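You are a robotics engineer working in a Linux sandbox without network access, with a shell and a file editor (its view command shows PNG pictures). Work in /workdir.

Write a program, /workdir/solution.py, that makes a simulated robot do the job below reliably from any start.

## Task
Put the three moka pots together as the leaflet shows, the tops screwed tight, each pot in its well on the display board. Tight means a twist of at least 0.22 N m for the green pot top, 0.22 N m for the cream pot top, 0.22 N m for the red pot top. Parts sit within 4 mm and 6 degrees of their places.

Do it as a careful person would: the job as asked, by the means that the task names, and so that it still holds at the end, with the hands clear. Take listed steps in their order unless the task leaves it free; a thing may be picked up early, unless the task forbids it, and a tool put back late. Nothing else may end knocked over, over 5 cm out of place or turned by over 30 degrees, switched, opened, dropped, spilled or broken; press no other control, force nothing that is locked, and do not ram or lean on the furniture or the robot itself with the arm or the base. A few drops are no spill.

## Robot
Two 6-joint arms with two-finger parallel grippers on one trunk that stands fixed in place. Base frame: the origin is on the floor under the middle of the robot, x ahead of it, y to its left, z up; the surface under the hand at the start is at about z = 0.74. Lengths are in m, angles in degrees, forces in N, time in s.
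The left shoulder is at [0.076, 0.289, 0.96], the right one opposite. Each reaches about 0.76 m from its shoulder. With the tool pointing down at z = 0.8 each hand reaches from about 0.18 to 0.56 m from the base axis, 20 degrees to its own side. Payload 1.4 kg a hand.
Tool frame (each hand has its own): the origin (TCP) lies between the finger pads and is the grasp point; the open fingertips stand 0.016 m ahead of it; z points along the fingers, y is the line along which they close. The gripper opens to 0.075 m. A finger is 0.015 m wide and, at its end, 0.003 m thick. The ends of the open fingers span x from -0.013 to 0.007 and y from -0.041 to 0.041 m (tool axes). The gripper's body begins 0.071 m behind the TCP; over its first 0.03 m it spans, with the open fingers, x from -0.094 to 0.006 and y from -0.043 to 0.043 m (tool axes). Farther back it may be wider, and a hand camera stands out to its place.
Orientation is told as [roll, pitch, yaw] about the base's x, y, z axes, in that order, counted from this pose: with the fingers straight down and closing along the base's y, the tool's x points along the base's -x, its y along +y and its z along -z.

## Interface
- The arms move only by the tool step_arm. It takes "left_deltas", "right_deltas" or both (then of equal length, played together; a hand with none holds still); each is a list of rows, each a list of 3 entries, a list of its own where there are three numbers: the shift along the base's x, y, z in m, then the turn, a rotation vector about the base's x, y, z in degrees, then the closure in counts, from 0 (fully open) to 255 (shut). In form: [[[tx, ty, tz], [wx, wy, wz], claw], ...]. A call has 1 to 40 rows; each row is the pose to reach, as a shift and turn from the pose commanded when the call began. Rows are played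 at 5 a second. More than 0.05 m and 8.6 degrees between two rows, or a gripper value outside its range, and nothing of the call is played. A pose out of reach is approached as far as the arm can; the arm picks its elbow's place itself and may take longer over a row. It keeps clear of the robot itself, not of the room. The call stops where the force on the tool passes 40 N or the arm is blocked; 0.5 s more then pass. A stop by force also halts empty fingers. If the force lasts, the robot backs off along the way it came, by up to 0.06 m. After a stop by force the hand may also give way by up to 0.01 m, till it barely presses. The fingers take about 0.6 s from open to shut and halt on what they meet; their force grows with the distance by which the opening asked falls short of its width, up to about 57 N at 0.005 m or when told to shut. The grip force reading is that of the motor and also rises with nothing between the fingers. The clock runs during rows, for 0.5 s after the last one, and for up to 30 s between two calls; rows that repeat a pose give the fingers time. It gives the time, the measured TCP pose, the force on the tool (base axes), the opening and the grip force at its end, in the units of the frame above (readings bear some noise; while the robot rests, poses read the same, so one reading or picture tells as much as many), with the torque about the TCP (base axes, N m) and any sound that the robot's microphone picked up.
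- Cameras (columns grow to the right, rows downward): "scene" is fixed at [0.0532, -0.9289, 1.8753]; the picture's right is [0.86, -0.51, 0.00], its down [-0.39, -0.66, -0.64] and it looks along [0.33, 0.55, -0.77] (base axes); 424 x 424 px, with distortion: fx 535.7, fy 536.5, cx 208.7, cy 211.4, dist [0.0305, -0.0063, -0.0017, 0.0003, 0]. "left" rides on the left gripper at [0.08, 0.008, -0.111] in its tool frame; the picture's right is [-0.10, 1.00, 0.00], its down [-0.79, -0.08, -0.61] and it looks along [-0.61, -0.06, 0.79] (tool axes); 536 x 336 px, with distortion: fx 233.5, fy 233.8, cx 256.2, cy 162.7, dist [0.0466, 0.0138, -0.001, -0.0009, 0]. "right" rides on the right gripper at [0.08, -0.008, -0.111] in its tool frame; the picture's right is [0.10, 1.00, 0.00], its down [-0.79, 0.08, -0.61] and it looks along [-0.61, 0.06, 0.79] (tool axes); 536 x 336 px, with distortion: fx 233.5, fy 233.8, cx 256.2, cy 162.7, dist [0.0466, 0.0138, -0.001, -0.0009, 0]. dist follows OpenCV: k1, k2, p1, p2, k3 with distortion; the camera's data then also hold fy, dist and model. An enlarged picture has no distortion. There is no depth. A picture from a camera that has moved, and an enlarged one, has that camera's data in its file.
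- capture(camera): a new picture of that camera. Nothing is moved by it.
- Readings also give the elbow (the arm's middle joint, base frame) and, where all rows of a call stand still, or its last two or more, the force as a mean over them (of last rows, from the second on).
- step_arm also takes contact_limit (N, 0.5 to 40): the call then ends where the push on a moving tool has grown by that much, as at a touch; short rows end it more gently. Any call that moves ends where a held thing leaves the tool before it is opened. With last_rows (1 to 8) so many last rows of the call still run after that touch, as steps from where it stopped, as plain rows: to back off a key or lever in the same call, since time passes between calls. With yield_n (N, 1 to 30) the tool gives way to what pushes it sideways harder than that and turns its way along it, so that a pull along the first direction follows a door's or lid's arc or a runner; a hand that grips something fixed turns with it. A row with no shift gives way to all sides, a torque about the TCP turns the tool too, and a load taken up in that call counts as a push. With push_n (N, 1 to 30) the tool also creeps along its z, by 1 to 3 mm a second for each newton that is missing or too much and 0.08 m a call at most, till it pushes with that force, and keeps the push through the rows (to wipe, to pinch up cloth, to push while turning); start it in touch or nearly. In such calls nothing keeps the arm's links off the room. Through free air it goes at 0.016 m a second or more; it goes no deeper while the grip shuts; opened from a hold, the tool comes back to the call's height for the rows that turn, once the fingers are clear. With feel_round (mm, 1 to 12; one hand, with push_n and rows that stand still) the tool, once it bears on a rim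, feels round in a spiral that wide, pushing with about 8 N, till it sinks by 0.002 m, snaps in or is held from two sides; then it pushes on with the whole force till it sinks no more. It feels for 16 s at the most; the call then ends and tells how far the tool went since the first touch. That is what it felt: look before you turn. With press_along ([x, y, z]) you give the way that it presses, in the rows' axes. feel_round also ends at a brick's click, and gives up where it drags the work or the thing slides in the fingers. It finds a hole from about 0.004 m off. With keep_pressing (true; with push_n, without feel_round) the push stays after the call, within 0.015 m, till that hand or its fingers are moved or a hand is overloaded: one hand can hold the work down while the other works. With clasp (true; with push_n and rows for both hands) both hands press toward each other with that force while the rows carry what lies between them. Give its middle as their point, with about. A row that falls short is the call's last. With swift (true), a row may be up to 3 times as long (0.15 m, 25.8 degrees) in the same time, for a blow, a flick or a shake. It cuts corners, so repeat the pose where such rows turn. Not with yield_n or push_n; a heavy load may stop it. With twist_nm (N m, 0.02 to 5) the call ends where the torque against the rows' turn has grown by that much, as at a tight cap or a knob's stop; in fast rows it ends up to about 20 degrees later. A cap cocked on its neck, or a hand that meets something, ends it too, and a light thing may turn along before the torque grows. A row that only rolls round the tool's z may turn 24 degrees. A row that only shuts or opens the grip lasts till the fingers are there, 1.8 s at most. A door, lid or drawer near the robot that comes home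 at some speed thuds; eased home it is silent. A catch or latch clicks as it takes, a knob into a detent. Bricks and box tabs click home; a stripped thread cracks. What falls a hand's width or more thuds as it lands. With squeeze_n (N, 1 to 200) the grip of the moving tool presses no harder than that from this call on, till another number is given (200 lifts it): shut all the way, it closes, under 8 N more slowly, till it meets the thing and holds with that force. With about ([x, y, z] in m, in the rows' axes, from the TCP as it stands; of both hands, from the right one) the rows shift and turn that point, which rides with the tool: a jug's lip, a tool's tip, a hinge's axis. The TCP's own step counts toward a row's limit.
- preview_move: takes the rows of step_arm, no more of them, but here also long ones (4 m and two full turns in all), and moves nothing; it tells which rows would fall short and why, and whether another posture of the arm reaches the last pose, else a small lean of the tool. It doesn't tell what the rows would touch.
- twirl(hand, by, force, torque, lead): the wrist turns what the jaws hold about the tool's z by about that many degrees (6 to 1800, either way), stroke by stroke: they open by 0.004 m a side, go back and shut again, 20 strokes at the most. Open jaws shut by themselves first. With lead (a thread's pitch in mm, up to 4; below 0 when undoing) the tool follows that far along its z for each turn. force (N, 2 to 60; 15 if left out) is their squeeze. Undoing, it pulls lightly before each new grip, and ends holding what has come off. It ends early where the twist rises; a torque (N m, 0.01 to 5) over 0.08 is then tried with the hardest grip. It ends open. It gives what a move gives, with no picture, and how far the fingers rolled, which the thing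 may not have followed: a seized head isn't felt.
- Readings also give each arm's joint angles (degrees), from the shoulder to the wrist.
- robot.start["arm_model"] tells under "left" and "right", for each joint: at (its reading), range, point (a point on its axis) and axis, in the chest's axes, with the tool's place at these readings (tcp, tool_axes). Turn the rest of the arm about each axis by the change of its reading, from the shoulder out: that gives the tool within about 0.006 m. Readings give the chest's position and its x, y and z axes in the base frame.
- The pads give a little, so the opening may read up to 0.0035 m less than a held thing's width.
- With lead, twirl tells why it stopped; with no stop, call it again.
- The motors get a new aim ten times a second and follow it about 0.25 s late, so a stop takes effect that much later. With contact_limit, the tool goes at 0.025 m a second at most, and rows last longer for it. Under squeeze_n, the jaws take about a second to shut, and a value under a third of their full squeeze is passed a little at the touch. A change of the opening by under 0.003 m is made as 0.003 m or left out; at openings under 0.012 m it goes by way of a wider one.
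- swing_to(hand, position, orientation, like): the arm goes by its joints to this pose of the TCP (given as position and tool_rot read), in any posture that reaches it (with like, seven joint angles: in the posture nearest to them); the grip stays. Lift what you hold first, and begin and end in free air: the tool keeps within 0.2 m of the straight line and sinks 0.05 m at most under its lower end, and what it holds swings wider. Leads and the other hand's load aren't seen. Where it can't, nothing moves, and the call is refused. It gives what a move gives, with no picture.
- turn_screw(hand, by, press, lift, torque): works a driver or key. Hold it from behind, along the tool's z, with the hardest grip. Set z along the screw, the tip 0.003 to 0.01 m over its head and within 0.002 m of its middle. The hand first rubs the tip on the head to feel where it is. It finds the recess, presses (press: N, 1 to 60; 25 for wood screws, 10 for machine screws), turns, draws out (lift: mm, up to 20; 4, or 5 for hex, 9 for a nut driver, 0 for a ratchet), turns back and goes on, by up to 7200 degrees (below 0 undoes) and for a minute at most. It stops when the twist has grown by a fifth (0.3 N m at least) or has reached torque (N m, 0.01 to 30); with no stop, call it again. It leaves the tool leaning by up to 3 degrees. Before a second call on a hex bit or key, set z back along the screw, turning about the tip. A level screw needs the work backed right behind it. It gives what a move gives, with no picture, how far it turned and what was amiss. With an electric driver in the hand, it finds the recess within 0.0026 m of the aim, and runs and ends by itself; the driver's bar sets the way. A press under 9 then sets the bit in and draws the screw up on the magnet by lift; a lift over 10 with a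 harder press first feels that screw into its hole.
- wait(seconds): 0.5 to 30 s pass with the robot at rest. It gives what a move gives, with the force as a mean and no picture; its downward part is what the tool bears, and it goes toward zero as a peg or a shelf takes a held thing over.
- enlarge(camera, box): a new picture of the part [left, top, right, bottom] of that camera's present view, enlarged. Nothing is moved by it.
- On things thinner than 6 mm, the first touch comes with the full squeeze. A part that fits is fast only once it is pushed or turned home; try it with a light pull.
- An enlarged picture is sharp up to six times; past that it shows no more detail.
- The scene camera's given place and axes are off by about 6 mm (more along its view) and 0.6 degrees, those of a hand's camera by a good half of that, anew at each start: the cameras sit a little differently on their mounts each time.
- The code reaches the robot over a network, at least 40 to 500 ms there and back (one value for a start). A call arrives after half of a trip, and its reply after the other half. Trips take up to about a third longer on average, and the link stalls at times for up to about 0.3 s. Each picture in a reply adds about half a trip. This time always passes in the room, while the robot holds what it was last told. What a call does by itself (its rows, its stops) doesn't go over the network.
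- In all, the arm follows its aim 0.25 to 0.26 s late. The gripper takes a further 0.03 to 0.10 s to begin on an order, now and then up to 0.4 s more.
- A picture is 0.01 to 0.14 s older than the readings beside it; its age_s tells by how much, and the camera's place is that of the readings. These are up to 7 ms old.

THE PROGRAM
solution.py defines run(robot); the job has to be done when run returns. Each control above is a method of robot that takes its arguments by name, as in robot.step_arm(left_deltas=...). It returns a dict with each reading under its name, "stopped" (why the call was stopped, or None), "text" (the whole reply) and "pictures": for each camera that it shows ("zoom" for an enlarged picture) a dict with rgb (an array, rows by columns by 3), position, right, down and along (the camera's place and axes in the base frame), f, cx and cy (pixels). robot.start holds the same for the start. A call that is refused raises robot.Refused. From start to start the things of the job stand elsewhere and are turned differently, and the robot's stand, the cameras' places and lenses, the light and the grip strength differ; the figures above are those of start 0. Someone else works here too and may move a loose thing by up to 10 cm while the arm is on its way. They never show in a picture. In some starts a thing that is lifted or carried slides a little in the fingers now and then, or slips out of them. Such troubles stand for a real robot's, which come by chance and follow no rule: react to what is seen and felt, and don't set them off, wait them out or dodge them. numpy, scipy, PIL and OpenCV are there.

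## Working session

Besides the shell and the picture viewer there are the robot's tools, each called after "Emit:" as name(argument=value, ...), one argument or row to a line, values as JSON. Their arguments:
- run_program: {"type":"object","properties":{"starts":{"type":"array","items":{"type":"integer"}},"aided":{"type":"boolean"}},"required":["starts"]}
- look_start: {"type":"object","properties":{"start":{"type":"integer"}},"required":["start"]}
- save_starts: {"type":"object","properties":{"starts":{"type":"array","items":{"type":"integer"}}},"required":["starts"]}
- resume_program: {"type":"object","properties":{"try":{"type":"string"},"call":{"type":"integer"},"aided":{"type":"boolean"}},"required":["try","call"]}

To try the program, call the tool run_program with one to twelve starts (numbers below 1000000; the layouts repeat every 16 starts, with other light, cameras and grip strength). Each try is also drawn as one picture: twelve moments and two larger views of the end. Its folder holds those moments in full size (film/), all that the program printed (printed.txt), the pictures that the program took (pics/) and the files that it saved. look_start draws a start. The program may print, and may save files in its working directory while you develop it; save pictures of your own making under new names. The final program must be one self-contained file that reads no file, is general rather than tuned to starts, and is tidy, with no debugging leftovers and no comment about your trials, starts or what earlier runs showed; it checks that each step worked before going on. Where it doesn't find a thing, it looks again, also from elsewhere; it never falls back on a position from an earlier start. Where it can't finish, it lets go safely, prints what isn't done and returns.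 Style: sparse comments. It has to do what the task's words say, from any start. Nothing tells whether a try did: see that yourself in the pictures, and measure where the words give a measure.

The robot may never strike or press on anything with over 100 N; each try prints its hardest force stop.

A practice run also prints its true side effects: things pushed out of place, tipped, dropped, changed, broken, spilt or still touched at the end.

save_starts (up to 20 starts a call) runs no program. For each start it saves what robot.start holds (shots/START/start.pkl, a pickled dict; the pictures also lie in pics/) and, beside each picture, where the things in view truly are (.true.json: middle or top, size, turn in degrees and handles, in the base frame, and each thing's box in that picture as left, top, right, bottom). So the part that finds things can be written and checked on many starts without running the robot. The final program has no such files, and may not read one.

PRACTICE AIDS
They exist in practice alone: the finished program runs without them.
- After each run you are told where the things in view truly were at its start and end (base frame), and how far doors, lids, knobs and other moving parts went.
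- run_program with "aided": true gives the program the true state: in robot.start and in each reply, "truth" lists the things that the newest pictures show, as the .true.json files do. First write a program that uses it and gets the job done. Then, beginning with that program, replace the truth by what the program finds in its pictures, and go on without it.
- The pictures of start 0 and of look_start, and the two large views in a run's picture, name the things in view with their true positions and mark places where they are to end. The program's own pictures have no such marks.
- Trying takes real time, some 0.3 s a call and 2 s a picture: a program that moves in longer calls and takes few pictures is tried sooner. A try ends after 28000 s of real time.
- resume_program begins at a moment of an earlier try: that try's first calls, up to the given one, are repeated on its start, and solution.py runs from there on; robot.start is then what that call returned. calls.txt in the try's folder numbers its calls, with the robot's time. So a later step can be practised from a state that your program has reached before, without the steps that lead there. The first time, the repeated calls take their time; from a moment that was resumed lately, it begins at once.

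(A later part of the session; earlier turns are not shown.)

```bash
cd /workdir && ls && wc -l src/*.py && cat build.sh
```

```text
build.sh
cal1.py
cal2.py
cal3.py
calls.py
dev.py
devlib.py
ed.py
embed.py
exp1.py
exp2.py
exp3.py
exp4.py
exp5.py
exp_collect.py
exp_hand.py
exp_survey.py
exp_zoom.py
hand1.py
hand2.py
kin0.py
lay.py
meas0.py
meas1.py
meas2.py
meas3.py
mk.sh
mont.py
off.py
pics
pics.py
rep.py
runs
shots
solution.py
src
start0
stats.py
sumlog.py
t1.py
t10.py
t11.py
t12.py
t2.py
t2b.py
t3.py
t4.py
t5.py
t6.py
t7.py
t8.py
t9.py
tmp
xlib.py
   81 src/a_geom.py
  171 src/b_shapes.py
   37 src/b_shapes2.py
  134 src/c_view.py
  232 src/d_model.py
  109 src/e_camera.py
  118 src/f_arm.py
  179 src/g_find.py
  131 src/h_room.py
  191 src/i_plan.py
  290 src/j_job.py
 1673 total
#!/bin/bash
# build.sh [dev] [extra.py]
cd /workdir; (cat src/*.py; if [ "$1" = dev ]; then cat dev.py $2; fi) > solution.py; python -c "import solution" && wc -l solution.py
```

```bash
cd /workdir && cat src/a_geom.py src/b_shapes.py src/b_shapes2.py src/c_view.py
```

```text
import contextlib
import functools
import itertools
import math
from collections import namedtuple

import cv2
import numpy as np
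from scipy import ndimage
from scipy.spatial.transform import Rotation

UP = np.array([0.0, 0.0, 1.0])
DEG = math.pi / 180
CUBE = np.array([(x, y, z) for x in (-1, 1) for y in (-1, 1) for z in (-1, 1)], float)


def rot(v):
    return cv2.Rodrigues(np.asarray(v, float))[0]


def rotvec(R):
    return Rotation.from_matrix(R).as_rotvec()


def rot_x(a):
    return rot((a, 0, 0))


def rot_y(a):
    return rot((0, a, 0))


def rot_z(a):
    return rot((0, 0, a))


def wrap(a):
    return (a + math.pi) % (2 * math.pi) - math.pi


def norm(v):
    return float(np.linalg.norm(v))


def unit(v):
    return np.asarray(v, float) / max(norm(v), 1e-12)


def pose(p=(0, 0, 0), R=None):
    T = np.eye(4)
    T[:3, 3] = p
    if R is not None:
        T[:3, :3] = R
    return T


def inv(T):
    return pose(-T[:3, :3].T @ T[:3, 3], T[:3, :3].T)


def apply(T, pts):
    return np.asarray(pts) @ T[:3, :3].T + T[:3, 3]


def above(T, height):
    return pose(height * UP) @ T


def yaw_of(T):
    return math.atan2(-T[0, 1], T[1, 1])


def righting(T):
    """The least turn that stands the z axis of a pose upright."""
    axis = np.cross(T[:3, 2], UP)
    return rot(unit(axis) * math.atan2(norm(axis), T[2, 2]))


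def blend(A, B, s):
    turn = rot(s * rotvec(B[:3, :3] @ A[:3, :3].T))
    return pose(A[:3, 3] + s * (B[:3, 3] - A[:3, 3]), turn @ A[:3, :3])


# ---------------------------------------------------------------- the things of the job

SIZES = ("small", "medium", "large")
COLOURS = ("green", "cream", "red")
KINDS = ("boiler", "funnel", "plate", "top", "lid")


def circle(r, z, n):
    a = np.linspace(0, 2 * math.pi, n, endpoint=False)
    c, s = np.cos(a), np.sin(a)
    return np.stack([r * c, r * s, z + 0 * a], 1), np.stack([-s, c, 0 * a], 1)


def segment(a, b, n):
    a, b = np.asarray(a, float), np.asarray(b, float)
    return a + np.linspace(0.06, 0.94, n)[:, None] * (b - a), np.tile(unit(b - a), (n, 1))


def polygon(corners, spacing):
    return [(*segment(a, b, int(math.dist(a, b) / spacing)), 1) for a, b in zip(corners, corners[1:] + corners[:1])]


def joined(pieces):
    return (np.vstack([p[0] for p in pieces]), np.vstack([p[1] for p in pieces]),
            np.concatenate([np.full(len(p[0]), float(p[2])) for p in pieces]))


class Round:
    """A turned part, given in mm as (radius, height) above the middle of its foot."""

    def __init__(self, kind, size):
        self.kind, self.size = kind, size
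        self.name = f"{(COLOURS if kind in ('top', 'lid') else SIZES)[size]} {kind}"
        n = 23.5 + 3.5 * size
        paint = ("green", "plain", "red")[size]
        blocks, sides = [], []
        if kind == "boiler":
            h, b = 52 + 8 * size, 32 + 5 * size
            profile = [(0, 0), (b - 2, 0), (b, 2), (b - 0.3, 11), (n + 2.1, h - 13), (n, h - 12),
                       (n, h - 1), (n - 0.8, h), (n - 2.7, h), (n - 2.7, 3), (0, 3)]
            rings = [(n - 2.7, h, 1), (n - 0.8, h, 0.7), (n + 2.1, h - 13, 0.7), (b, 2, 0.3)]
            flanks, sides, patches = [3], [(3, 6)], {"plain": [(n - 1.7, h)]}
        elif kind == "funnel":
            h, cup = 44 + 8 * size, 28.2 + 5 * size
            profile = [(0, 0), (4.5, 0), (4.5, cup - 9), (n - 3.9, cup), (n - 3.9, h - 1.2),
                       (n - 1, h - 1.2), (n - 1, h), (n - 5.3, h), (n - 5.3, cup), (0, cup)]
            rings = [(n - 5.3, h, 1), (n - 1, h, 1), (n - 3.9, cup, 0.5), (n - 5.3, cup, 0.3)]
            flanks, sides, patches = [1, 2, 3], [(1, 3), (3, 5)], {"plain": [(n - 3, h)]}
        elif kind == "plate":
            h = 7.5
            profile = [(0, 0), (n - 8, 0), (n - 7, 2.6), (n - 0.9, 2.6), (n - 0.9, 6.6), (n - 1.8, h), (0, h)]
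            rings = [(n - 7.2, h, 0.6), (n - 0.9, 6.6, 1), (n - 0.9, 2.6, 0.8)]
            flanks, patches = [], {"plain": [(n - 4, h)]}
        elif kind == "top":
            h = 66 + 8 * size
            profile = [(0, 16), (n + 1.2, 16), (n + 1.2, 0), (n + 3.5, 0), (n + 3.5, 18.2), (n + 0.2, 20.3),
                       (n + 7, h), (n + 4.4, h), (n - 1.6, 18.3), (6, 18.3), (3.5, h - 17.6), (0, h - 17.6)]
            rings = [(n + 4.4, h, 1), (n + 7, h, 1), (3.5, h - 17.6, 1), (n + 3.5, 18.2, 0.7),
                     (n + 0.2, 20.3, 0.6), (n + 3.5, 0, 0.3), (n - 1.6, 18.3, 0.5)]
            flanks, patches = [5], {paint: [(n + 3, h - 8), (n, h - 32), (n + 6.5, h - 8), (n + 4, h - 32)]}
            blocks = [(-n - 7, 11, h), (n + 26, 15, h)]
            bends = np.array([(n + 12, 0, h - 10), (n + 25, 0, h - 9.5), (n + 32, 0, h - 18), (n + 34, 0, h - 40)])
            self.handle = joined([(*segment(a / 1000, b / 1000, 6), 1) for a, b in zip(bends, bends[1:])])[:2]
        else:
            h = 29
            profile = [(0, 0), (n + 2, 0), (n + 3, 5), (n + 7, 5), (n + 7, 7), (8, 14), (8, 24),
                       (7, 27), (4, 28.6), (0, h)]
            rings = [(n + 7, 7, 1), (8, 14, 0.7)]
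            flanks, patches = [5], {paint: [(n, 10)], "black": [(7.5, 26)]}
        self.height = h / 1000
        self.profile = np.array(profile) / 1000
        self.radius = self.profile[:, 0].max()
        self.neck = n / 1000
        self.rings = [(r / 1000, z / 1000, w) for r, z, w in rings]
        self.flanks = flanks
        self.patches = [(np.vstack([circle(r, z, 40)[0] for r, z in at]) / 1000, colour) for colour, at in patches.items()]
        self.leans = [math.atan2(*(self.profile[j] - self.profile[i])[::-1]) for i, j in sides]
        self.mark = np.array([0, 0, self.rings[0][1]])
        self.blocks = [(0, self.radius, self.height), *np.divide(blocks, 1000)]
        self.foot = circle(self.neck, 0, 8)[0]
        self.hull = np.vstack([circle(r, 0, 10)[0] + (x, 0, 0) for x, r, _ in self.blocks] + [(0, 0, 0)])

    def distance(self, pts):
        return np.min([np.maximum(np.hypot(pts[..., 0] - x, pts[..., 1]) - r, np.abs(pts[..., 2] - top / 2) - top / 2)
                       for x, r, top in self.blocks], 0)

    def hides(self, pts, eye):
        """Which of the points (own frame) the body hides from the eye."""
        d = eye - pts
        length = np.linalg.norm(d, axis=1, keepdims=True)
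        d = d / length
        (r0, z0), (dr, dz) = self.profile[:-1].T, np.diff(self.profile, axis=0).T
        dz = np.where(dz == 0, 1e-5, dz)
        k = dr / dz
        u, v = r0 + k * (pts[:, 2:] - z0), k * d[:, 2:]
        a = (d[:, :2] ** 2).sum(1, keepdims=True) - v * v + 1e-12
        b = (pts[:, :2] * d[:, :2]).sum(1, keepdims=True) - u * v
        disc = b * b - a * ((pts[:, :2] ** 2).sum(1, keepdims=True) - u * u)
        hit = np.zeros(len(pts), bool)
        for sign in (-1, 1):
            t = (-b + sign * np.sqrt(np.abs(disc))) / a
            s = (pts[:, 2:] + t * d[:, 2:] - z0) / dz
            hit |= ((disc > 0) & (t > 0.0003) & (t < length) & (s >= 0) & (s <= 1)).any(1)
        return hit

    def outline(self, eye, spacing=0.002):
        """Points, tangents and weights of the edges that are seen from the eye."""
        pieces = [(*circle(r, z, max(12, int(2 * math.pi * r / spacing))), w) for r, z, w in self.rings]
        for i in self.flanks:
            (r0, z0), (r1, z1) = self.profile[i], self.profile[i + 1]
            c = (r0 + (r1 - r0) / (z1 - z0) * (eye[2] - z0)) / max(norm(eye[:2]), 1e-6)
            for side in (-1, 1) if abs(c) < 0.95 else ():
                R = rot_z(math.atan2(eye[1], eye[0]) + side * math.acos(c))
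                count = max(2, int((z1 - z0) * norm(eye[:2]) / norm(eye) / spacing))
                pieces.append((*segment(R @ (r0, 0, z0), R @ (r1, 0, z1), count), 0.4))
        pts, tangents, weights = joined(pieces)
        seen = ~self.hides(pts, eye)
        return pts[seen], tangents[seen], weights[seen]


class Board:
    kind, name, patches = "board", "display board", ()
    half = np.array([0.19, 0.06])
    height, floor, radius = 0.018, 0.012, 0.2
    wells = np.array([[-0.135, 0.005, 0], [-0.005, 0.005, 0], [0.13, 0.005, 0]])
    well_radii = (0.0333, 0.0383, 0.0433)
    mark, foot = np.array([0, 0, height]), CUBE * (*half, 0)

    def distance(self, pts):
        return np.maximum((np.abs(pts[..., :2]) - self.half).max(-1), pts[..., 2] - self.height)

    def hides(self, pts, eye):
        d = eye - pts
        through = pts + d * ((self.height - pts[:, 2]) / d[:, 2])[:, None]
        open_air = (np.linalg.norm(through[:, None, :2] - self.wells[:, :2], axis=2) < self.well_radii).any(1)
        return (pts[:, 2] < self.height - 0.0003) & (np.abs(through[:, :2]) < self.half).all(1) & ~open_air

    def outline(self, eye, spacing=0.002):
        pieces = []
        for centre, r in zip(self.wells, self.well_radii):
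            pts, tangents = circle(r, self.height, int(4 * r / spacing))
            pieces.append((pts + centre, tangents, 1))
        corners = [(*(self.half * s), self.height) for s in ((1, 1), (-1, 1), (-1, -1), (1, -1))]
        return joined(pieces + polygon(corners, 2 * spacing))


class Leaflet:
    """The slanted card; its origin is the middle of its lower edge."""

    kind, name, patches = "leaflet", "leaflet", ()
    half, lean, depth, height, radius = 0.21, 0.15, 0.193, 0.265, 0.25
    mark, foot = np.array([lean, 0, height]) / 2, (CUBE + (1, 0, 0)) * (lean / 2, half, 0)
    facing = unit((-height, 0, lean))

    def distance(self, pts):
        return np.max([pts @ self.facing, np.abs(pts[..., 1]) - self.half, pts[..., 2] - self.height], 0)

    def corners(self, margin=0.0):
        ends = [self.mark + s * (norm(self.mark) + margin) * unit(self.mark) for s in (-1, -1, 1, 1)]
        return [end + (0, s * (self.half + margin), 0) for end, s in zip(ends, (-1, 1, 1, -1))]

    def hides(self, pts, eye):
        s = (pts @ self.facing) / ((pts - eye) @ self.facing)
        through = pts + s[:, None] * (eye - pts)
        return (s > 0) & (s < 1) & (np.abs(through[:, 1]) < self.half) & (through[:, 2] < self.height)

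    def outline(self, eye, spacing=0.002):
        pts, tangents, weights = joined(polygon(self.corners(), 3 * spacing))
        return pts, tangents, 0.3 * weights


class Gripper:
    """The hand in its own frame: z from the TCP back to the wrist, x away from the camera."""

    kind, radius, mark = "gripper", 0.04, np.zeros(3)
    opening, tip = 0.075, 0.016
    sections = ((-16, 6, 0, 3), (10, 29, 1.3, 7.4), (40, 59, 3, 19.7), (53, 94, 4, 24), (72, 94, 4, 24))
    edges = (((-6.2, 3.4, -13), (-6.2, 6.9, 7), 12), ((-6.2, 8.5, 13), (-6.2, 19.75, 40), 16),
             ((-3, 0, -15.7), (3, 0, -15.7), 3), ((9, 0.1, -11.8), (23, 0.25, 4.45), 10),
             ((-5.8, 0.6, -16.4), (-5.8, 1.9, -16.4), 4))

    def __init__(self, gap):
        self.gap = gap

    def on_finger(self, side, pts):
        return (np.asarray(pts) / 1000 + (0, self.gap / 2, 0)) * (1, side, 1)

    def outline(self, eye, spacing=None):
        return joined([(*segment(*self.on_finger(side, (a, b)), n), 1)
                       for side in (-1, 1) for a, b, n in self.edges])

    def solids(self):
        """Corners of the convex pieces of the fingers and the body."""
        slices = [[(x, y, z) for x in (-6.2, far) for y in (inner, outer)] for z, far, inner, outer in self.sections]
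        pieces = [self.on_finger(side, a + b) for side in (-1, 1) for a, b in zip(slices, slices[1:])]
        return pieces + [np.array([(x, y, z) for x in (-0.007, 0.097) for y in (-0.045, 0.045) for z in (0.056, 0.1)])]

    def balls(self):
        """Centres and radii of balls that make up the hand, its camera and the wrist."""
        plates = [(x, outer, z) for z, far, _, outer in self.sections for x in np.linspace(-6, far, 5)]
        plates += [(a + b) / 2 for a, b in zip(np.array(plates), plates[5:15])]
        balls = [(*p, 0) for side in (-1, 1) for p in self.on_finger(side, plates)]
        balls += [(x, y, 0.08, 0.02) for x in (0.01, 0.045, 0.08) for y in (-0.03, 0, 0.03)]
        balls += [(0.044, 0, z, 0.045) for z in (0.12, 0.16, 0.2, 0.24)]
        balls += [(-0.088, 0, 0.122, 0.026), (-0.045, 0, 0.121, 0.02)]
        return np.hsplit(np.array(balls), [3])


# ---------------------------------------------------------------- pictures

def sample(image, uv):
    flat = np.asarray(uv, np.float32).reshape(-1, 2)
    rows = -(-len(flat) // 1024)
    grid = np.resize(flat, (max(rows, 1), 1024, 2))
    out = cv2.remap(image, grid, None, cv2.INTER_LINEAR, borderMode=cv2.BORDER_REPLICATE)
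    return out.reshape(-1, *image.shape[2:])[:len(flat)].reshape(*np.shape(uv)[:-1], *image.shape[2:])


def edge_field(image):
    """Edge strength, saturated, as a vector at twice the edge normal's angle."""
    a = b = 0
    for channel in range(3):
        tone = np.log(image[..., channel] + 40)
        gx, gy = cv2.Scharr(tone, -1, 1, 0, scale=1 / 32), cv2.Scharr(tone, -1, 0, 1, scale=1 / 32)
        a, b = a + gx * gx - gy * gy, b + 2 * gx * gy
    power = cv2.magnitude(a, b)
    level = 0.5 * power + cv2.GaussianBlur(power, (0, 0), 2) + 0.03 ** 2
    return cv2.merge([a / level, b / level])


class View:
    """A picture with its lens; all points are given in the camera's own frame."""

    def __init__(self, picture):
        self.rgb = np.asarray(picture["rgb"], np.uint8)
        self.size = np.array(self.rgb.shape[1::-1])
        self.focal = np.array([picture["f"], picture.get("fy", picture["f"])])
        self.centre = np.array([picture["cx"], picture["cy"]]) - 0.5
        self.dist = np.asarray(picture.get("dist", np.zeros(5)), float)
        axes = np.array([picture["right"], picture["down"], picture["along"]]).T
        self.given = pose(picture["position"], Rotation.from_matrix(axes).as_matrix())
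        self.smooth = cv2.GaussianBlur(self.rgb.astype(np.float32), (0, 0), 0.7)
        self.clear = np.ones(self.rgb.shape[:2], np.float32)
        self.clear[:3] = self.clear[-3:] = self.clear[:, :3] = self.clear[:, -3:] = 0
        self.fields = {}

    def project(self, pts):
        pts = np.asarray(pts)
        xy = np.clip(pts[..., :2] / np.maximum(pts[..., 2:], 1e-3), -3, 3)
        if self.dist.any():
            k1, k2, p1, p2, k3 = self.dist
            x, y = xy[..., 0], xy[..., 1]
            rr = np.minimum(x * x + y * y, 2.2)
            gain = 1 + rr * (k1 + rr * (k2 + rr * k3))
            xy = np.stack([x * gain + 2 * p1 * x * y + p2 * (rr + 2 * x * x),
                           y * gain + 2 * p2 * x * y + p1 * (rr + 2 * y * y)], -1)
        return xy * self.focal + self.centre

    def rays(self, uv):
        xy = (np.asarray(uv, float).reshape(-1, 1, 2) - self.centre) / self.focal
        xy = cv2.undistortPoints(xy, np.eye(3), self.dist)[:, 0]
        return np.column_stack([xy, np.ones(len(xy))])

    def cover(self, solids):
        mask = np.zeros(self.clear.shape, np.uint8)
        for corners in solids:
            cv2.fillConvexPoly(mask, cv2.convexHull(np.round(self.project(corners)).astype(np.int32)), 1)
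        self.clear *= 1 - cv2.dilate(mask, np.ones((5, 5), np.uint8))

    def trace(self, pts, tangents):
        """Pixels and unit normals of edge points."""
        uv = self.project(pts)
        t = self.project(pts + 1e-4 * tangents) - uv
        t /= np.linalg.norm(t, axis=-1, keepdims=True) + 1e-12
        return uv, t[..., ::-1] * (1, -1)

    def field(self, blur=0.0):
        if blur not in self.fields:
            self.fields[blur] = cv2.GaussianBlur(self.field(), (0, 0), blur) if blur else edge_field(self.smooth)
        return self.fields[blur]

    def support(self, uv, normals, blur=0.0):
        f = sample(self.field(blur), uv)
        nx, ny = normals[..., 0], normals[..., 1]
        return f[..., 0] * (nx * nx - ny * ny) + f[..., 1] * 2 * nx * ny

    def edges(self, uv, normals, reach):
        """Offset of the nearest clear edge along each normal, and its weight."""
        steps = np.arange(-math.ceil(reach) - 1.5, math.ceil(reach) + 1.6, 0.5)
        line = uv[:, None] + steps[:, None] * normals[:, None]
        along = (normals[:, ::-1] * (1, -1))[:, None]
        colour = sum(sample(self.smooth, line + k * along) for k in (-1, 0, 1)) / 3
        slope = np.linalg.norm(colour[:, 3:] - colour[:, :-3], axis=2) / 1.5
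        where = (steps[3:] + steps[:-3])[1:-1] / 2
        before, here, after = slope[:, :-2], slope[:, 1:-1], slope[:, 2:]
        peak = (here >= before) & (here > after)
        best = (peak * np.sqrt(here) * np.exp(-0.5 * (where / (0.7 * reach)) ** 2)).argmax(1)
        i = np.arange(len(uv))
        a, b, c = before[i, best], here[i, best], after[i, best]
        offset = where[best] + 0.25 * np.clip((c - a) / (2 * b - a - c + 1e-6), -1, 1)
        return offset, peak[i, best] * b * b / (b * b + 50)


def balanced(normals, weights):
    """Weights that sum to one and give each direction of edge about the same say."""
    bins = (np.arctan2(normals[:, 1], normals[:, 0]) % math.pi * 1.9).astype(int)
    weights = weights / (np.bincount(bins, weights)[bins] + 0.1 * weights.sum())
    return weights / weights.sum()


def shifted(T, x, pivot):
    """T moved by x: a shift, and a turn about the pivot, both in the frame that T lies in."""
    R = rot(x[3:])
    return pose(pivot + x[:3] - R @ pivot, R) @ T


def visible_outline(view, shape, T, blockers=(), spacing=0.002):
    pts, tangents, weights = shape.outline(inv(T)[:3, 3], spacing)
    pts, tangents = apply(T, pts), tangents @ T[:3, :3].T
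    seen = (sample(view.clear, view.project(pts)) > 0.99) & (pts[:, 2] > 0.02)
    for other, place in blockers:
        back = inv(place)
        seen &= ~other.hides(apply(back, pts), back[:3, 3])
    share = weights[seen].sum() / max(weights.sum(), 1e-9)
    return pts[seen], tangents[seen], weights[seen], share


def edge_slopes(view, pts, tangents, pivot):
    """Pixels and normals of edge points, and how they move along these with a motion about the pivot."""
    uv, normals = view.trace(pts, tangents)
    slope = np.stack([((view.project(pts + 1e-5 * e) - uv) * normals).sum(1) for e in np.eye(3)], 1) / 1e-5
    return uv, normals, np.hstack([slope, np.cross(pts - pivot, slope)])


def edge_equations(view, pts, tangents, weights, pivot, reach):
    """Normal equations for the small motion about the pivot that lays the points on edges."""
    uv, normals, J = edge_slopes(view, pts, tangents, pivot)
    offset, strength = view.edges(uv, normals, reach)
    w = weights * strength / (1 + (offset / (0.35 * reach)) ** 2) ** 2
    return J.T @ (J * w[:, None]), J.T @ (w * offset)
```

```bash
cd /workdir && cat src/d_model.py src/e_camera.py src/f_arm.py
```

```text
# ---------------------------------------------------------------- estimation

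def spread(*sigmas):
    """Covariance of a pose from three sigmas in mm and three in degrees."""
    return np.diag((np.array(sigmas, float) * ([0.001] * 3 + [DEG] * 3)) ** 2)


def motion(A, B, point):
    """The small motion about a point that takes pose A to pose B."""
    M = B @ inv(A)
    return np.concatenate([apply(M, point) - point, rotvec(M[:3, :3])])


def twice(R):
    return np.kron(np.eye(2), R)


def lever(arm):
    """Carries a small motion over to a pivot that lies farther by this arm."""
    M = np.eye(6)
    M[:3, 3:] = np.cross(np.eye(3), arm).T
    return M


class Filter:
    """One Kalman filter over the errors of the arms, the cameras and the things."""

    def __init__(self):
        self.cov = np.zeros((0, 0))
        self.slots = {}

    def reset(self, owner, cov):
        if owner not in self.slots:
            self.slots[owner] = slice(len(self.cov), len(self.cov) + len(cov))
            self.cov = np.pad(self.cov, (0, len(cov)))
        s = self.slots[owner]
        self.cov[s] = self.cov[:, s] = 0
        self.cov[s, s] = cov

    def loosen(self, owner, cov):
        self.cov[self.slots[owner], self.slots[owner]] += cov

    def slope(self, frame, against, point):
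        """How the motion of one frame against another depends on all errors."""
        J = np.zeros((6, len(self.cov)))
        for sign, f in ((1, frame), (-1, against)):
            while f is not None:
                J[:, self.slots[f]] += sign * f.slope(point)
                f = f.parent
        return J

    def update(self, J, information, pull):
        gain = self.cov @ J.T @ np.linalg.inv(np.eye(len(J)) + information @ J @ self.cov @ J.T)
        self.cov -= gain @ information @ J @ self.cov
        self.cov = (self.cov + self.cov.T) / 2
        change = gain @ pull
        for owner, s in self.slots.items():
            owner.correct(change[s])


class Frame:
    """An uncertain pose, in the room or riding on another frame."""

    def __init__(self, estimate, shape=None):
        self.estimate, self.shape = estimate, shape
        self.local, self.parent = None, None
        self.mark = np.zeros(3) if shape is None else shape.mark

    def put(self, local, cov, parent=None):
        self.local, self.parent = local, parent
        self.estimate.reset(self, cov)
        return self

    @property
    def pose(self):
        return self.local if self.parent is None else self.parent.pose @ self.local

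    @property
    def at(self):
        return self.pose[:3, 3]

    @property
    def held(self):
        return isinstance(self.parent, Chain)

    def slope(self, point):
        M = lever(point - apply(self.pose, self.mark))
        return M if self.parent is None else M @ twice(self.parent.pose[:3, :3])

    def correct(self, x):
        self.local = shifted(self.local, x, apply(self.local, self.mark))


class Chain:
    """The links of an arm, and the errors by which the hand's true pose differs from its reading."""

    parent = None
    axes = np.array([(0, 0, 1), (0, 1, 0), (0, 1, 0), (0, 1, 0), (1, 0, 0), (0, 0, 1)], float)
    links = np.array([(0, 0, 0), (0.02, 0, 0), (0, 0, 0.264), (0.245, 0, 0.06), (0, 0, -0.074), (0, 0, 0)])
    wrist = np.array([0.044, 0, 0.1663])
    sigmas = np.concatenate([[0.0045] * 3, [0.001] * 18, DEG * np.array(
        [2, 2, 2, 2, 2, 4] + [0.15] * 6 + [0, 1, 1, 10, 10, 0] + [0.8, 0.8])])

    def __init__(self, estimate, side, chest):
        self.base = np.asarray(chest) + (0.06, 0.3 * side, 0)
        ends = DEG * np.array([[148 * side, -88, -62, -178, -88, -118], [-173 * side, 118, 85, -2, 88, 118]])
        self.low, self.high = ends.min(0), ends.max(0)
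        self.errors = np.zeros(len(self.sigmas))
        self.angles, self.pose, self.slopes = None, None, None
        estimate.reset(self, np.diag(self.sigmas ** 2))

    def frames(self, q, shifts=np.zeros((7, 3)), lean=(0, 0)):
        out = [pose(self.base, rot((*lean, 0)))]
        for link, shift, axis, angle in zip(self.links, shifts, self.axes, q):
            out.append(out[-1] @ pose(link + shift, rot(axis * angle)))
        return out[1:] + [out[-1] @ pose(shifts[6] - self.wrist)]

    def solve(self, T):
        """Joint angles of a pose as it is read; the arm is stretched out toward one that is too far."""
        w = apply(T, self.wrist) - self.base
        swing = math.atan2(w[1], w[0])
        M = rot_z(-swing) @ T[:3, :3]
        pitch = math.atan2(M[0, 2], M[2, 2])
        upper, fore, drop = self.links[2, 2], norm(self.links[3]), -self.links[4, 2]
        r, z = norm(w[:2]) - self.links[1, 0] + drop * math.sin(pitch), w[2] + drop * math.cos(pitch)
        d = min(max(math.hypot(r, z), 0.05), upper + fore - 1e-6)
        shoulder = math.atan2(r, z) - math.acos((upper ** 2 + d * d - fore ** 2) / (2 * upper * d))
        elbow = (math.asin((upper ** 2 + fore ** 2 - d * d) / (2 * upper * fore))
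                 + math.atan2(self.links[3, 2], self.links[3, 0]))
        return np.array([swing, shoulder, elbow, pitch - shoulder - elbow,
                         -math.asin(np.clip(M[1, 2], -1, 1)), math.atan2(M[1, 0], M[1, 1])])

    def truly(self, q, errors=None):
        shifts, offsets, gains, sags, lean = np.split(self.errors if errors is None else errors, (21, 27, 33, 39))
        frames = np.array(self.frames(q))
        axes = np.einsum("kij,kj->ki", frames[:6, :3, :3], self.axes)
        loads = np.cross(axes, apply(frames[6], (0.044, 0, 0.1)) - frames[:6, :3, 3])[:, 2]
        return self.frames(q + offsets + gains * q + sags * loads, shifts.reshape(7, 3), lean)[6]

    def angles_for(self, T, margin=0.0):
        """The angles to command so that the hand truly gets to T; None if there are none."""
        aim = T
        for _ in range(3):
            q = self.solve(aim)
            aim = self.frames(q)[6] @ inv(self.truly(q)) @ T
        q = self.solve(aim)
        return q if (q > self.low + margin).all() and (q < self.high - margin).all() else None

    def heading(self, point):
        return math.atan2(point[1] - self.base[1], point[0] - self.base[0])

    def drift(self, estimate, share):
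        estimate.loosen(self, np.diag((share * self.sigmas) ** 2))

    def set(self, q):
        self.angles, self.pose, self.slopes = q, self.truly(q), None

    def slope(self, point):
        if self.slopes is None:
            self.slopes = np.array([motion(self.pose, self.truly(self.angles, self.errors + e), self.pose[:3, 3])
                                    for e in 1e-5 * np.eye(len(self.errors))]).T / 1e-5
        return lever(point - self.pose[:3, 3]) @ self.slopes

    def correct(self, x):
        self.errors += x
        self.pose = self.truly(self.angles)


def search(view, pts, tangents, weights, pivot, cov, count=120, step=1.5):
    """The likely motion about the pivot that lays the outline best on the picture's edges."""
    pick = slice(None, None, max(1, len(pts) // count))
    pts, tangents, weights = pts[pick], tangents[pick], weights[pick] / weights[pick].sum()
    values, vectors = np.linalg.eigh(cov)
    root = vectors * np.sqrt(np.maximum(values, 0))
    J = edge_slopes(view, pts, tangents, pivot)[2] @ root
    values, vectors = np.linalg.eigh(2 * J.T @ (J * weights[:, None]))
    pixels, ways = np.sqrt(np.maximum(values[3:], 1e-9)), (root @ vectors[:, 3:]).T

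    def support(x):
        R = Rotation.from_rotvec(x[:, 3:]).as_matrix().transpose(0, 2, 1)
        traced = view.trace((pts - pivot) @ R + (pivot + x[:, :3])[:, None], tangents @ R)
        return view.support(*traced, 0.9 * 1.5 ** round(math.log(pitch / step, 1.5))) @ weights

    best, extent, pitch = np.zeros(3), 3.5 * pixels, step
    while np.prod(2 * (extent // pitch) + 1) > 6000:
        pitch *= 1.2
    while True:
        axes = [np.arange(-(e // pitch), e // pitch + 1) * pitch / p for e, p in zip(extent, pixels)]
        grid = best + np.stack(np.meshgrid(*axes), -1).reshape(-1, 3)
        score = np.concatenate([support(x) for x in np.array_split(grid @ ways, 1 + len(grid) // 100)])
        best = grid[(score * np.exp(-0.015 * (grid ** 2).sum(1))).argmax()]
        if pitch <= step:
            return best @ ways
        extent, pitch = np.minimum(extent, 1.5 * pitch), max(step, pitch / 2.5)


Fit = namedtuple("Fit", "information pull quality share points pose")


def fit(view, shape, T, cov, blockers=()):
    """Lays a shape that is expected at T (camera frame) on the picture.

    Gives the information and pull of its edges, their quality, the share and number of them in view, and its pose.
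    """
    pivot = apply(T, shape.mark)
    spacing = float(np.clip(3 * norm(pivot) / view.focal[0], 0.001, 0.003))
    pts, tangents, weights, share = visible_outline(view, shape, T, blockers, spacing)
    if len(pts) < 20:
        return None
    x = search(view, pts, tangents, weights, pivot, cov)
    for reaches in ((3, 2.2), (1.8, 1.5, 1.5)):
        placed = shifted(T, x, pivot)
        pts, tangents, weights, share = visible_outline(view, shape, placed, blockers, spacing)
        if len(pts) < 20:
            return None
        for reach in reaches:
            M = shifted(T, x, pivot) @ inv(placed)
            outline = apply(M, pts), tangents @ M[:3, :3].T
            information, pull = edge_equations(view, *outline, weights, pivot + x[:3], reach)
            pull = pull + information @ x
            x = cov @ np.linalg.solve(np.eye(6) + information @ cov, pull)
    uv, normals = view.trace(*outline)
    quality = float(view.support(uv, normals) @ balanced(normals, weights))
    return Fit(information, pull, quality, share, len(pts), shifted(T, x, pivot))


def tilted(T, mark):
    """The pose, and poses that are tilted all round about the mark."""
    tilts = [(0, 0, 0), *circle(10 * DEG, 0, 6)[0], *circle(20 * DEG, 0, 12)[0]]
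    return [T @ pose(mark, rot(tilt)) @ pose(-mark) for tilt in tilts]


Sight = namedtuple("Sight", "quality share credible")


def in_line(shape, mark, other, other_mark):
    """Whether two shapes with these marks (camera frame) may overlap in a picture."""
    sizes = sum(math.hypot(s.radius, s.mark[2]) / norm(m) for s, m in ((shape, mark), (other, other_mark)))
    return norm(unit(mark) - unit(other_mark)) < sizes


class Camera(Frame):
    def __init__(self, estimate, robot, name):
        super().__init__(estimate)
        self.robot, self.name = robot, name

    def picture(self, box=None):
        if box is None:
            return View(self.robot.capture(camera=self.name)["pictures"][self.name])
        return View(self.robot.enlarge(camera=self.name, box=[int(b) for b in box])["pictures"]["zoom"])

    def mosaic(self, area):
        """One sharp picture of the points of an area, put together from enlarged ones."""
        whole = self.picture()
        seen = apply(inv(whole.given), area)
        uv = whole.project(seen)
        uv = uv[((uv > 0) & (uv < whole.size - 1)).all(1)]
        zoom = float(np.clip(np.median(seen[:, 2]) / whole.focal[0] / 0.0008, 2, 5))
        low, side = np.floor(uv.min(0)), int(whole.size.min() / zoom)
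        size = tuple(int(n) for n in (uv.max(0) - low) * zoom)
        f, centre = whole.focal[0] * zoom, (whole.centre - low) * zoom
        total = np.zeros((*size[::-1], 4), np.float32)
        for cell in np.unique((uv - low) // (side - 8), axis=0):
            corner = np.clip(low + cell * (side - 8) - 4, 0, whole.size - side)
            tile = self.picture([*corner, *(corner + side)])
            fade = np.minimum(cv2.distanceTransform(tile.clear.astype(np.uint8), cv2.DIST_C, 3), 12)[..., None]
            scale = f / tile.focal[0]
            warp = np.column_stack([scale * np.eye(2), centre - scale * tile.centre])
            total += cv2.warpAffine(np.dstack([tile.rgb * fade, fade]), warp, size)
        right, down, along, position = whole.given[:3].T
        view = View({"rgb": total[..., :3] / np.maximum(total[..., 3:], 1e-3), "f": f, "cx": centre[0] + 0.5,
                     "cy": centre[1] + 0.5, "right": right, "down": down, "along": along, "position": position})
        view.clear *= total[..., 3] > 3
        return view

    def expectation(self, thing, point=None):
        J = twice(self.pose[:3, :3].T) @ self.estimate.slope(
            thing, self, apply(thing.pose, thing.mark) if point is None else point)
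        return J, J @ self.estimate.cov @ J.T

    def in_view(self, view, things):
        """The things that reach into the picture, each with its pose and with what may hide it."""
        back = inv(self.pose)
        poses = {t: back @ t.pose for t in things}
        marks = {t: apply(T, t.mark) for t, T in poses.items()}
        found = []
        for t in things:
            outside = np.abs(view.project(marks[t]) - view.size / 2) - view.size / 2
            if marks[t][2] > 0.03 and outside.max() < view.focal[0] * t.shape.radius / marks[t][2]:
                near = [o for o in things if o is not t and in_line(t.shape, marks[t], o.shape, marks[o])]
                found.append((t, poses[t], [(o.shape, poses[o]) for o in near]))
        return found

    def align(self, view, things):
        """A first, coarse fit of the camera to all that it sees."""
        found = self.in_view(view, things)
        outlines = [visible_outline(view, t.shape, T, blockers) for t, T, blockers in found]
        if sum(len(o[0]) for o in outlines) < 40:
            return
        pts, tangents, weights = (np.concatenate([o[k] for o in outlines]) for k in range(3))
        pivot = pts.mean(0)
        J = sum(self.expectation(f[0], apply(self.pose, pivot))[0] * len(o[0]) for f, o in zip(found, outlines)) / len(pts)
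        cov = J @ self.estimate.cov @ J.T
        slopes = edge_slopes(view, pts, tangents, pivot)[2]
        information = slopes.T @ slopes / len(pts)
        if np.trace(information @ cov) > 3 ** 2:
            x = search(view, pts, tangents, weights, pivot, cov, 400)
            self.estimate.update(J, information / 2, information @ x / 2)

    def measure(self, view, thing, blockers=(), doubted=False):
        """Fits one thing and, if the fit is credible, learns from it; a doubted one may have shifted or tilted."""
        J, cov = self.expectation(thing)
        T = inv(self.pose) @ thing.pose
        floor = spread(0.15, 0.15, 0.9, 0.3, 0.3, 0.3) * max(1.0, norm(T[:3, 3]) / view.focal[0] / 0.0005) ** 2
        result = fit(view, thing.shape, T, cov + 4 * floor, blockers)
        if result is None:
            return Sight(0.0, 0.0, False)
        information, pull, quality, share, points, _ = result
        if doubted and quality < 0.55 and isinstance(thing.shape, Round):
            fits = [fit(view, thing.shape, P, spread(4, 4, 4, 4, 4, 4), blockers) for P in tilted(T, thing.mark)]
            best = max([result] + [f for f in fits if f and f.share > 0.4], key=lambda f: f.quality)
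            if best.quality > max(0.45, quality + 0.13):
                thing.local = thing.local @ inv(T) @ best.pose
                self.estimate.loosen(thing, spread(3, 3, 3, 4, 4, 2))
                return self.measure(view, thing, blockers)
        damping = np.linalg.inv(np.eye(6) + information @ floor)
        information, pull = damping @ information, damping @ pull
        x = np.linalg.solve(information + np.linalg.inv(100 * (cov + floor)), pull)
        surprise = x @ np.linalg.solve(np.eye(6) + information @ cov, information @ x)
        credible = quality > 0.28 and (share > 0.2 or points > 80) and surprise < 40
        if credible:
            self.estimate.update(J, information, pull)
        return Sight(quality, share, credible)

    def observe(self, view, things, doubted):
        self.align(view, [t for t in things if not t.held])
        found = self.in_view(view, things)
        found.sort(key=lambda f: -f[0].shape.radius / norm(f[1][:3, 3]))
        return {thing: self.measure(view, thing, blockers, thing in doubted) for thing, _, blockers in found}


# ---------------------------------------------------------------- the arms

class Trouble(Exception):
    """A step did not work out."""


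class Stopped(Trouble):
    """A move ended early."""


def reading(reply, side):
    return pose(reply[side + "_position"], Rotation.from_euler("xyz", reply[side + "_tool_rot"], True).as_matrix())


def distance(A, B, shift, turn):
    """The way from A to B, counted in steps of this shift (m) or turn (degrees)."""
    return max(norm(B[:3, 3] - A[:3, 3]) / shift, norm(rotvec(B[:3, :3] @ A[:3, :3].T)) / DEG / turn)


class Arm:
    def __init__(self, robot, estimate, name):
        self.robot, self.name, self.side = robot, name, 1 if name == "left" else -1
        self.chain = Chain(estimate, self.side, robot.start["chest position"])
        self.fingers = Frame(estimate, Gripper(Gripper.opening)).put(np.eye(4), np.zeros((6, 6)), self.chain)
        self.note(robot.start)
        self.command, self.claw = self.read, 0
        self.mount = inv(self.read) @ View(robot.start["pictures"][name]).given
        self.camera = Camera(estimate, robot, name).put(self.mount, spread(2.7, 2.7, 3, 0.25, 0.25, 0.25), self.chain)

    def note(self, reply):
        self.read = reading(reply, self.name)
        self.force = np.array(reply[self.name + "_contact_force"])
        self.torque = np.array(reply[self.name + "_torque"])
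        self.gap = self.fingers.shape.gap = reply[self.name + "_finger_gap"]
        self.chain.set(self.chain.solve(self.read))

    @property
    def pose(self):
        return self.chain.pose

    def picture(self, box=None):
        """A picture of the hand's camera, with the fingers measured and then masked."""
        view = self.camera.picture(box)
        self.read = view.given @ inv(self.mount)
        self.chain.set(self.chain.solve(self.read))
        self.camera.measure(view, self.fingers)
        view.cover([apply(inv(self.camera.local), corners) for corners in self.fingers.shape.solids()])
        return view

    def solids(self, q=None):
        """Corners of boxes round the arm's links."""
        frames = self.chain.frames(self.chain.angles if q is None else q)
        joints = [self.chain.base - 0.05 * UP] + [T[:3, 3] for T in frames[1:5]]
        links = [np.vstack([a + 0.04 * CUBE, b + 0.04 * CUBE]) for a, b in zip(joints, joints[1:])]
        hand = [(0.045, 0, 0.1) + CUBE * (0.06, 0.065, 0.115), (-0.05, 0, 0.122) + CUBE * (0.06, 0.03, 0.025)]
        return links + [apply(frames[6], corners) for corners in hand]

    def play(self, aims, **options):
        """Plays poses, given as they are read, as rows."""
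        for k in range(0, len(aims), 40):
            rows = [[(T[:3, 3] - self.command[:3, 3]).tolist(),
                     (rotvec(T[:3, :3] @ self.command[:3, :3].T) / DEG).tolist(), self.claw] for T in aims[k:k + 40]]
            try:
                reply = self.robot.step_arm(**{self.name + "_deltas": rows}, **options)
            except self.robot.Refused as refusal:
                raise Trouble(f"the {self.name} arm refused a move: {refusal}") from None
            self.note(reply)
            self.command = self.read if reply["stopped"] else aims[k:k + 40][-1]
            if reply["stopped"]:
                raise Stopped(reply["stopped"])

    def aim(self, T):
        q = self.chain.angles_for(T)
        if q is None:
            raise Trouble(f"a pose is out of the {self.name} arm's reach")
        return self.chain.frames(q)[6]

    def line(self, aim, step, **options):
        n = max(1, math.ceil(distance(self.command, aim, step, 7)))
        self.play([blend(self.command, aim, (i + 1) / n) for i in range(n)], **options)

    def move(self, T, step=0.02, **options):
        self.line(self.aim(T), step, **options)

    def ease(self, T):
        """Comes down to T so slowly that the hand trails steadily."""
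        over = above(T, 0.01)
        if self.chain.angles_for(over) is not None:
            self.move(over)
        self.move(T, 0.004)

    def stir(self, radius):
        turns = np.linspace(0, 6 * math.pi, 25)
        self.play([pose(rot_z(a) @ (radius * math.sin(a / 6), 0, 0)) @ self.command for a in turns])

    def creep(self, T, **options):
        """Moves slowly by what is left from where the hand is to T."""
        aim = self.aim(T)
        self.line(pose(np.clip(self.command[:3, 3] - self.read[:3, 3], -0.005, 0.005)) @ aim, 0.004, **options)

    def bend(self, q1):
        q0, n = self.chain.solve(self.command), 1
        while np.abs(q1 - q0).max() > 0.2 * DEG:
            aims = [self.chain.frames(q0 + (q1 - q0) * i / n)[6] for i in range(n + 1)]
            worst = max(distance(a, b, 0.04, 8) for a, b in zip(aims, aims[1:]))
            if worst < 1:
                return self.play(aims[1:])
            n = math.ceil(n * worst + 0.01)

    def open_to(self, gap):
        """Sets the opening for the moves to come."""
        self.claw = int(np.clip(round(255 * (1 - gap / Gripper.opening)), 0, 255))

    def grip(self, gap, squeeze=200):
        self.open_to(gap)
        self.play([self.command], squeeze_n=squeeze)
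```

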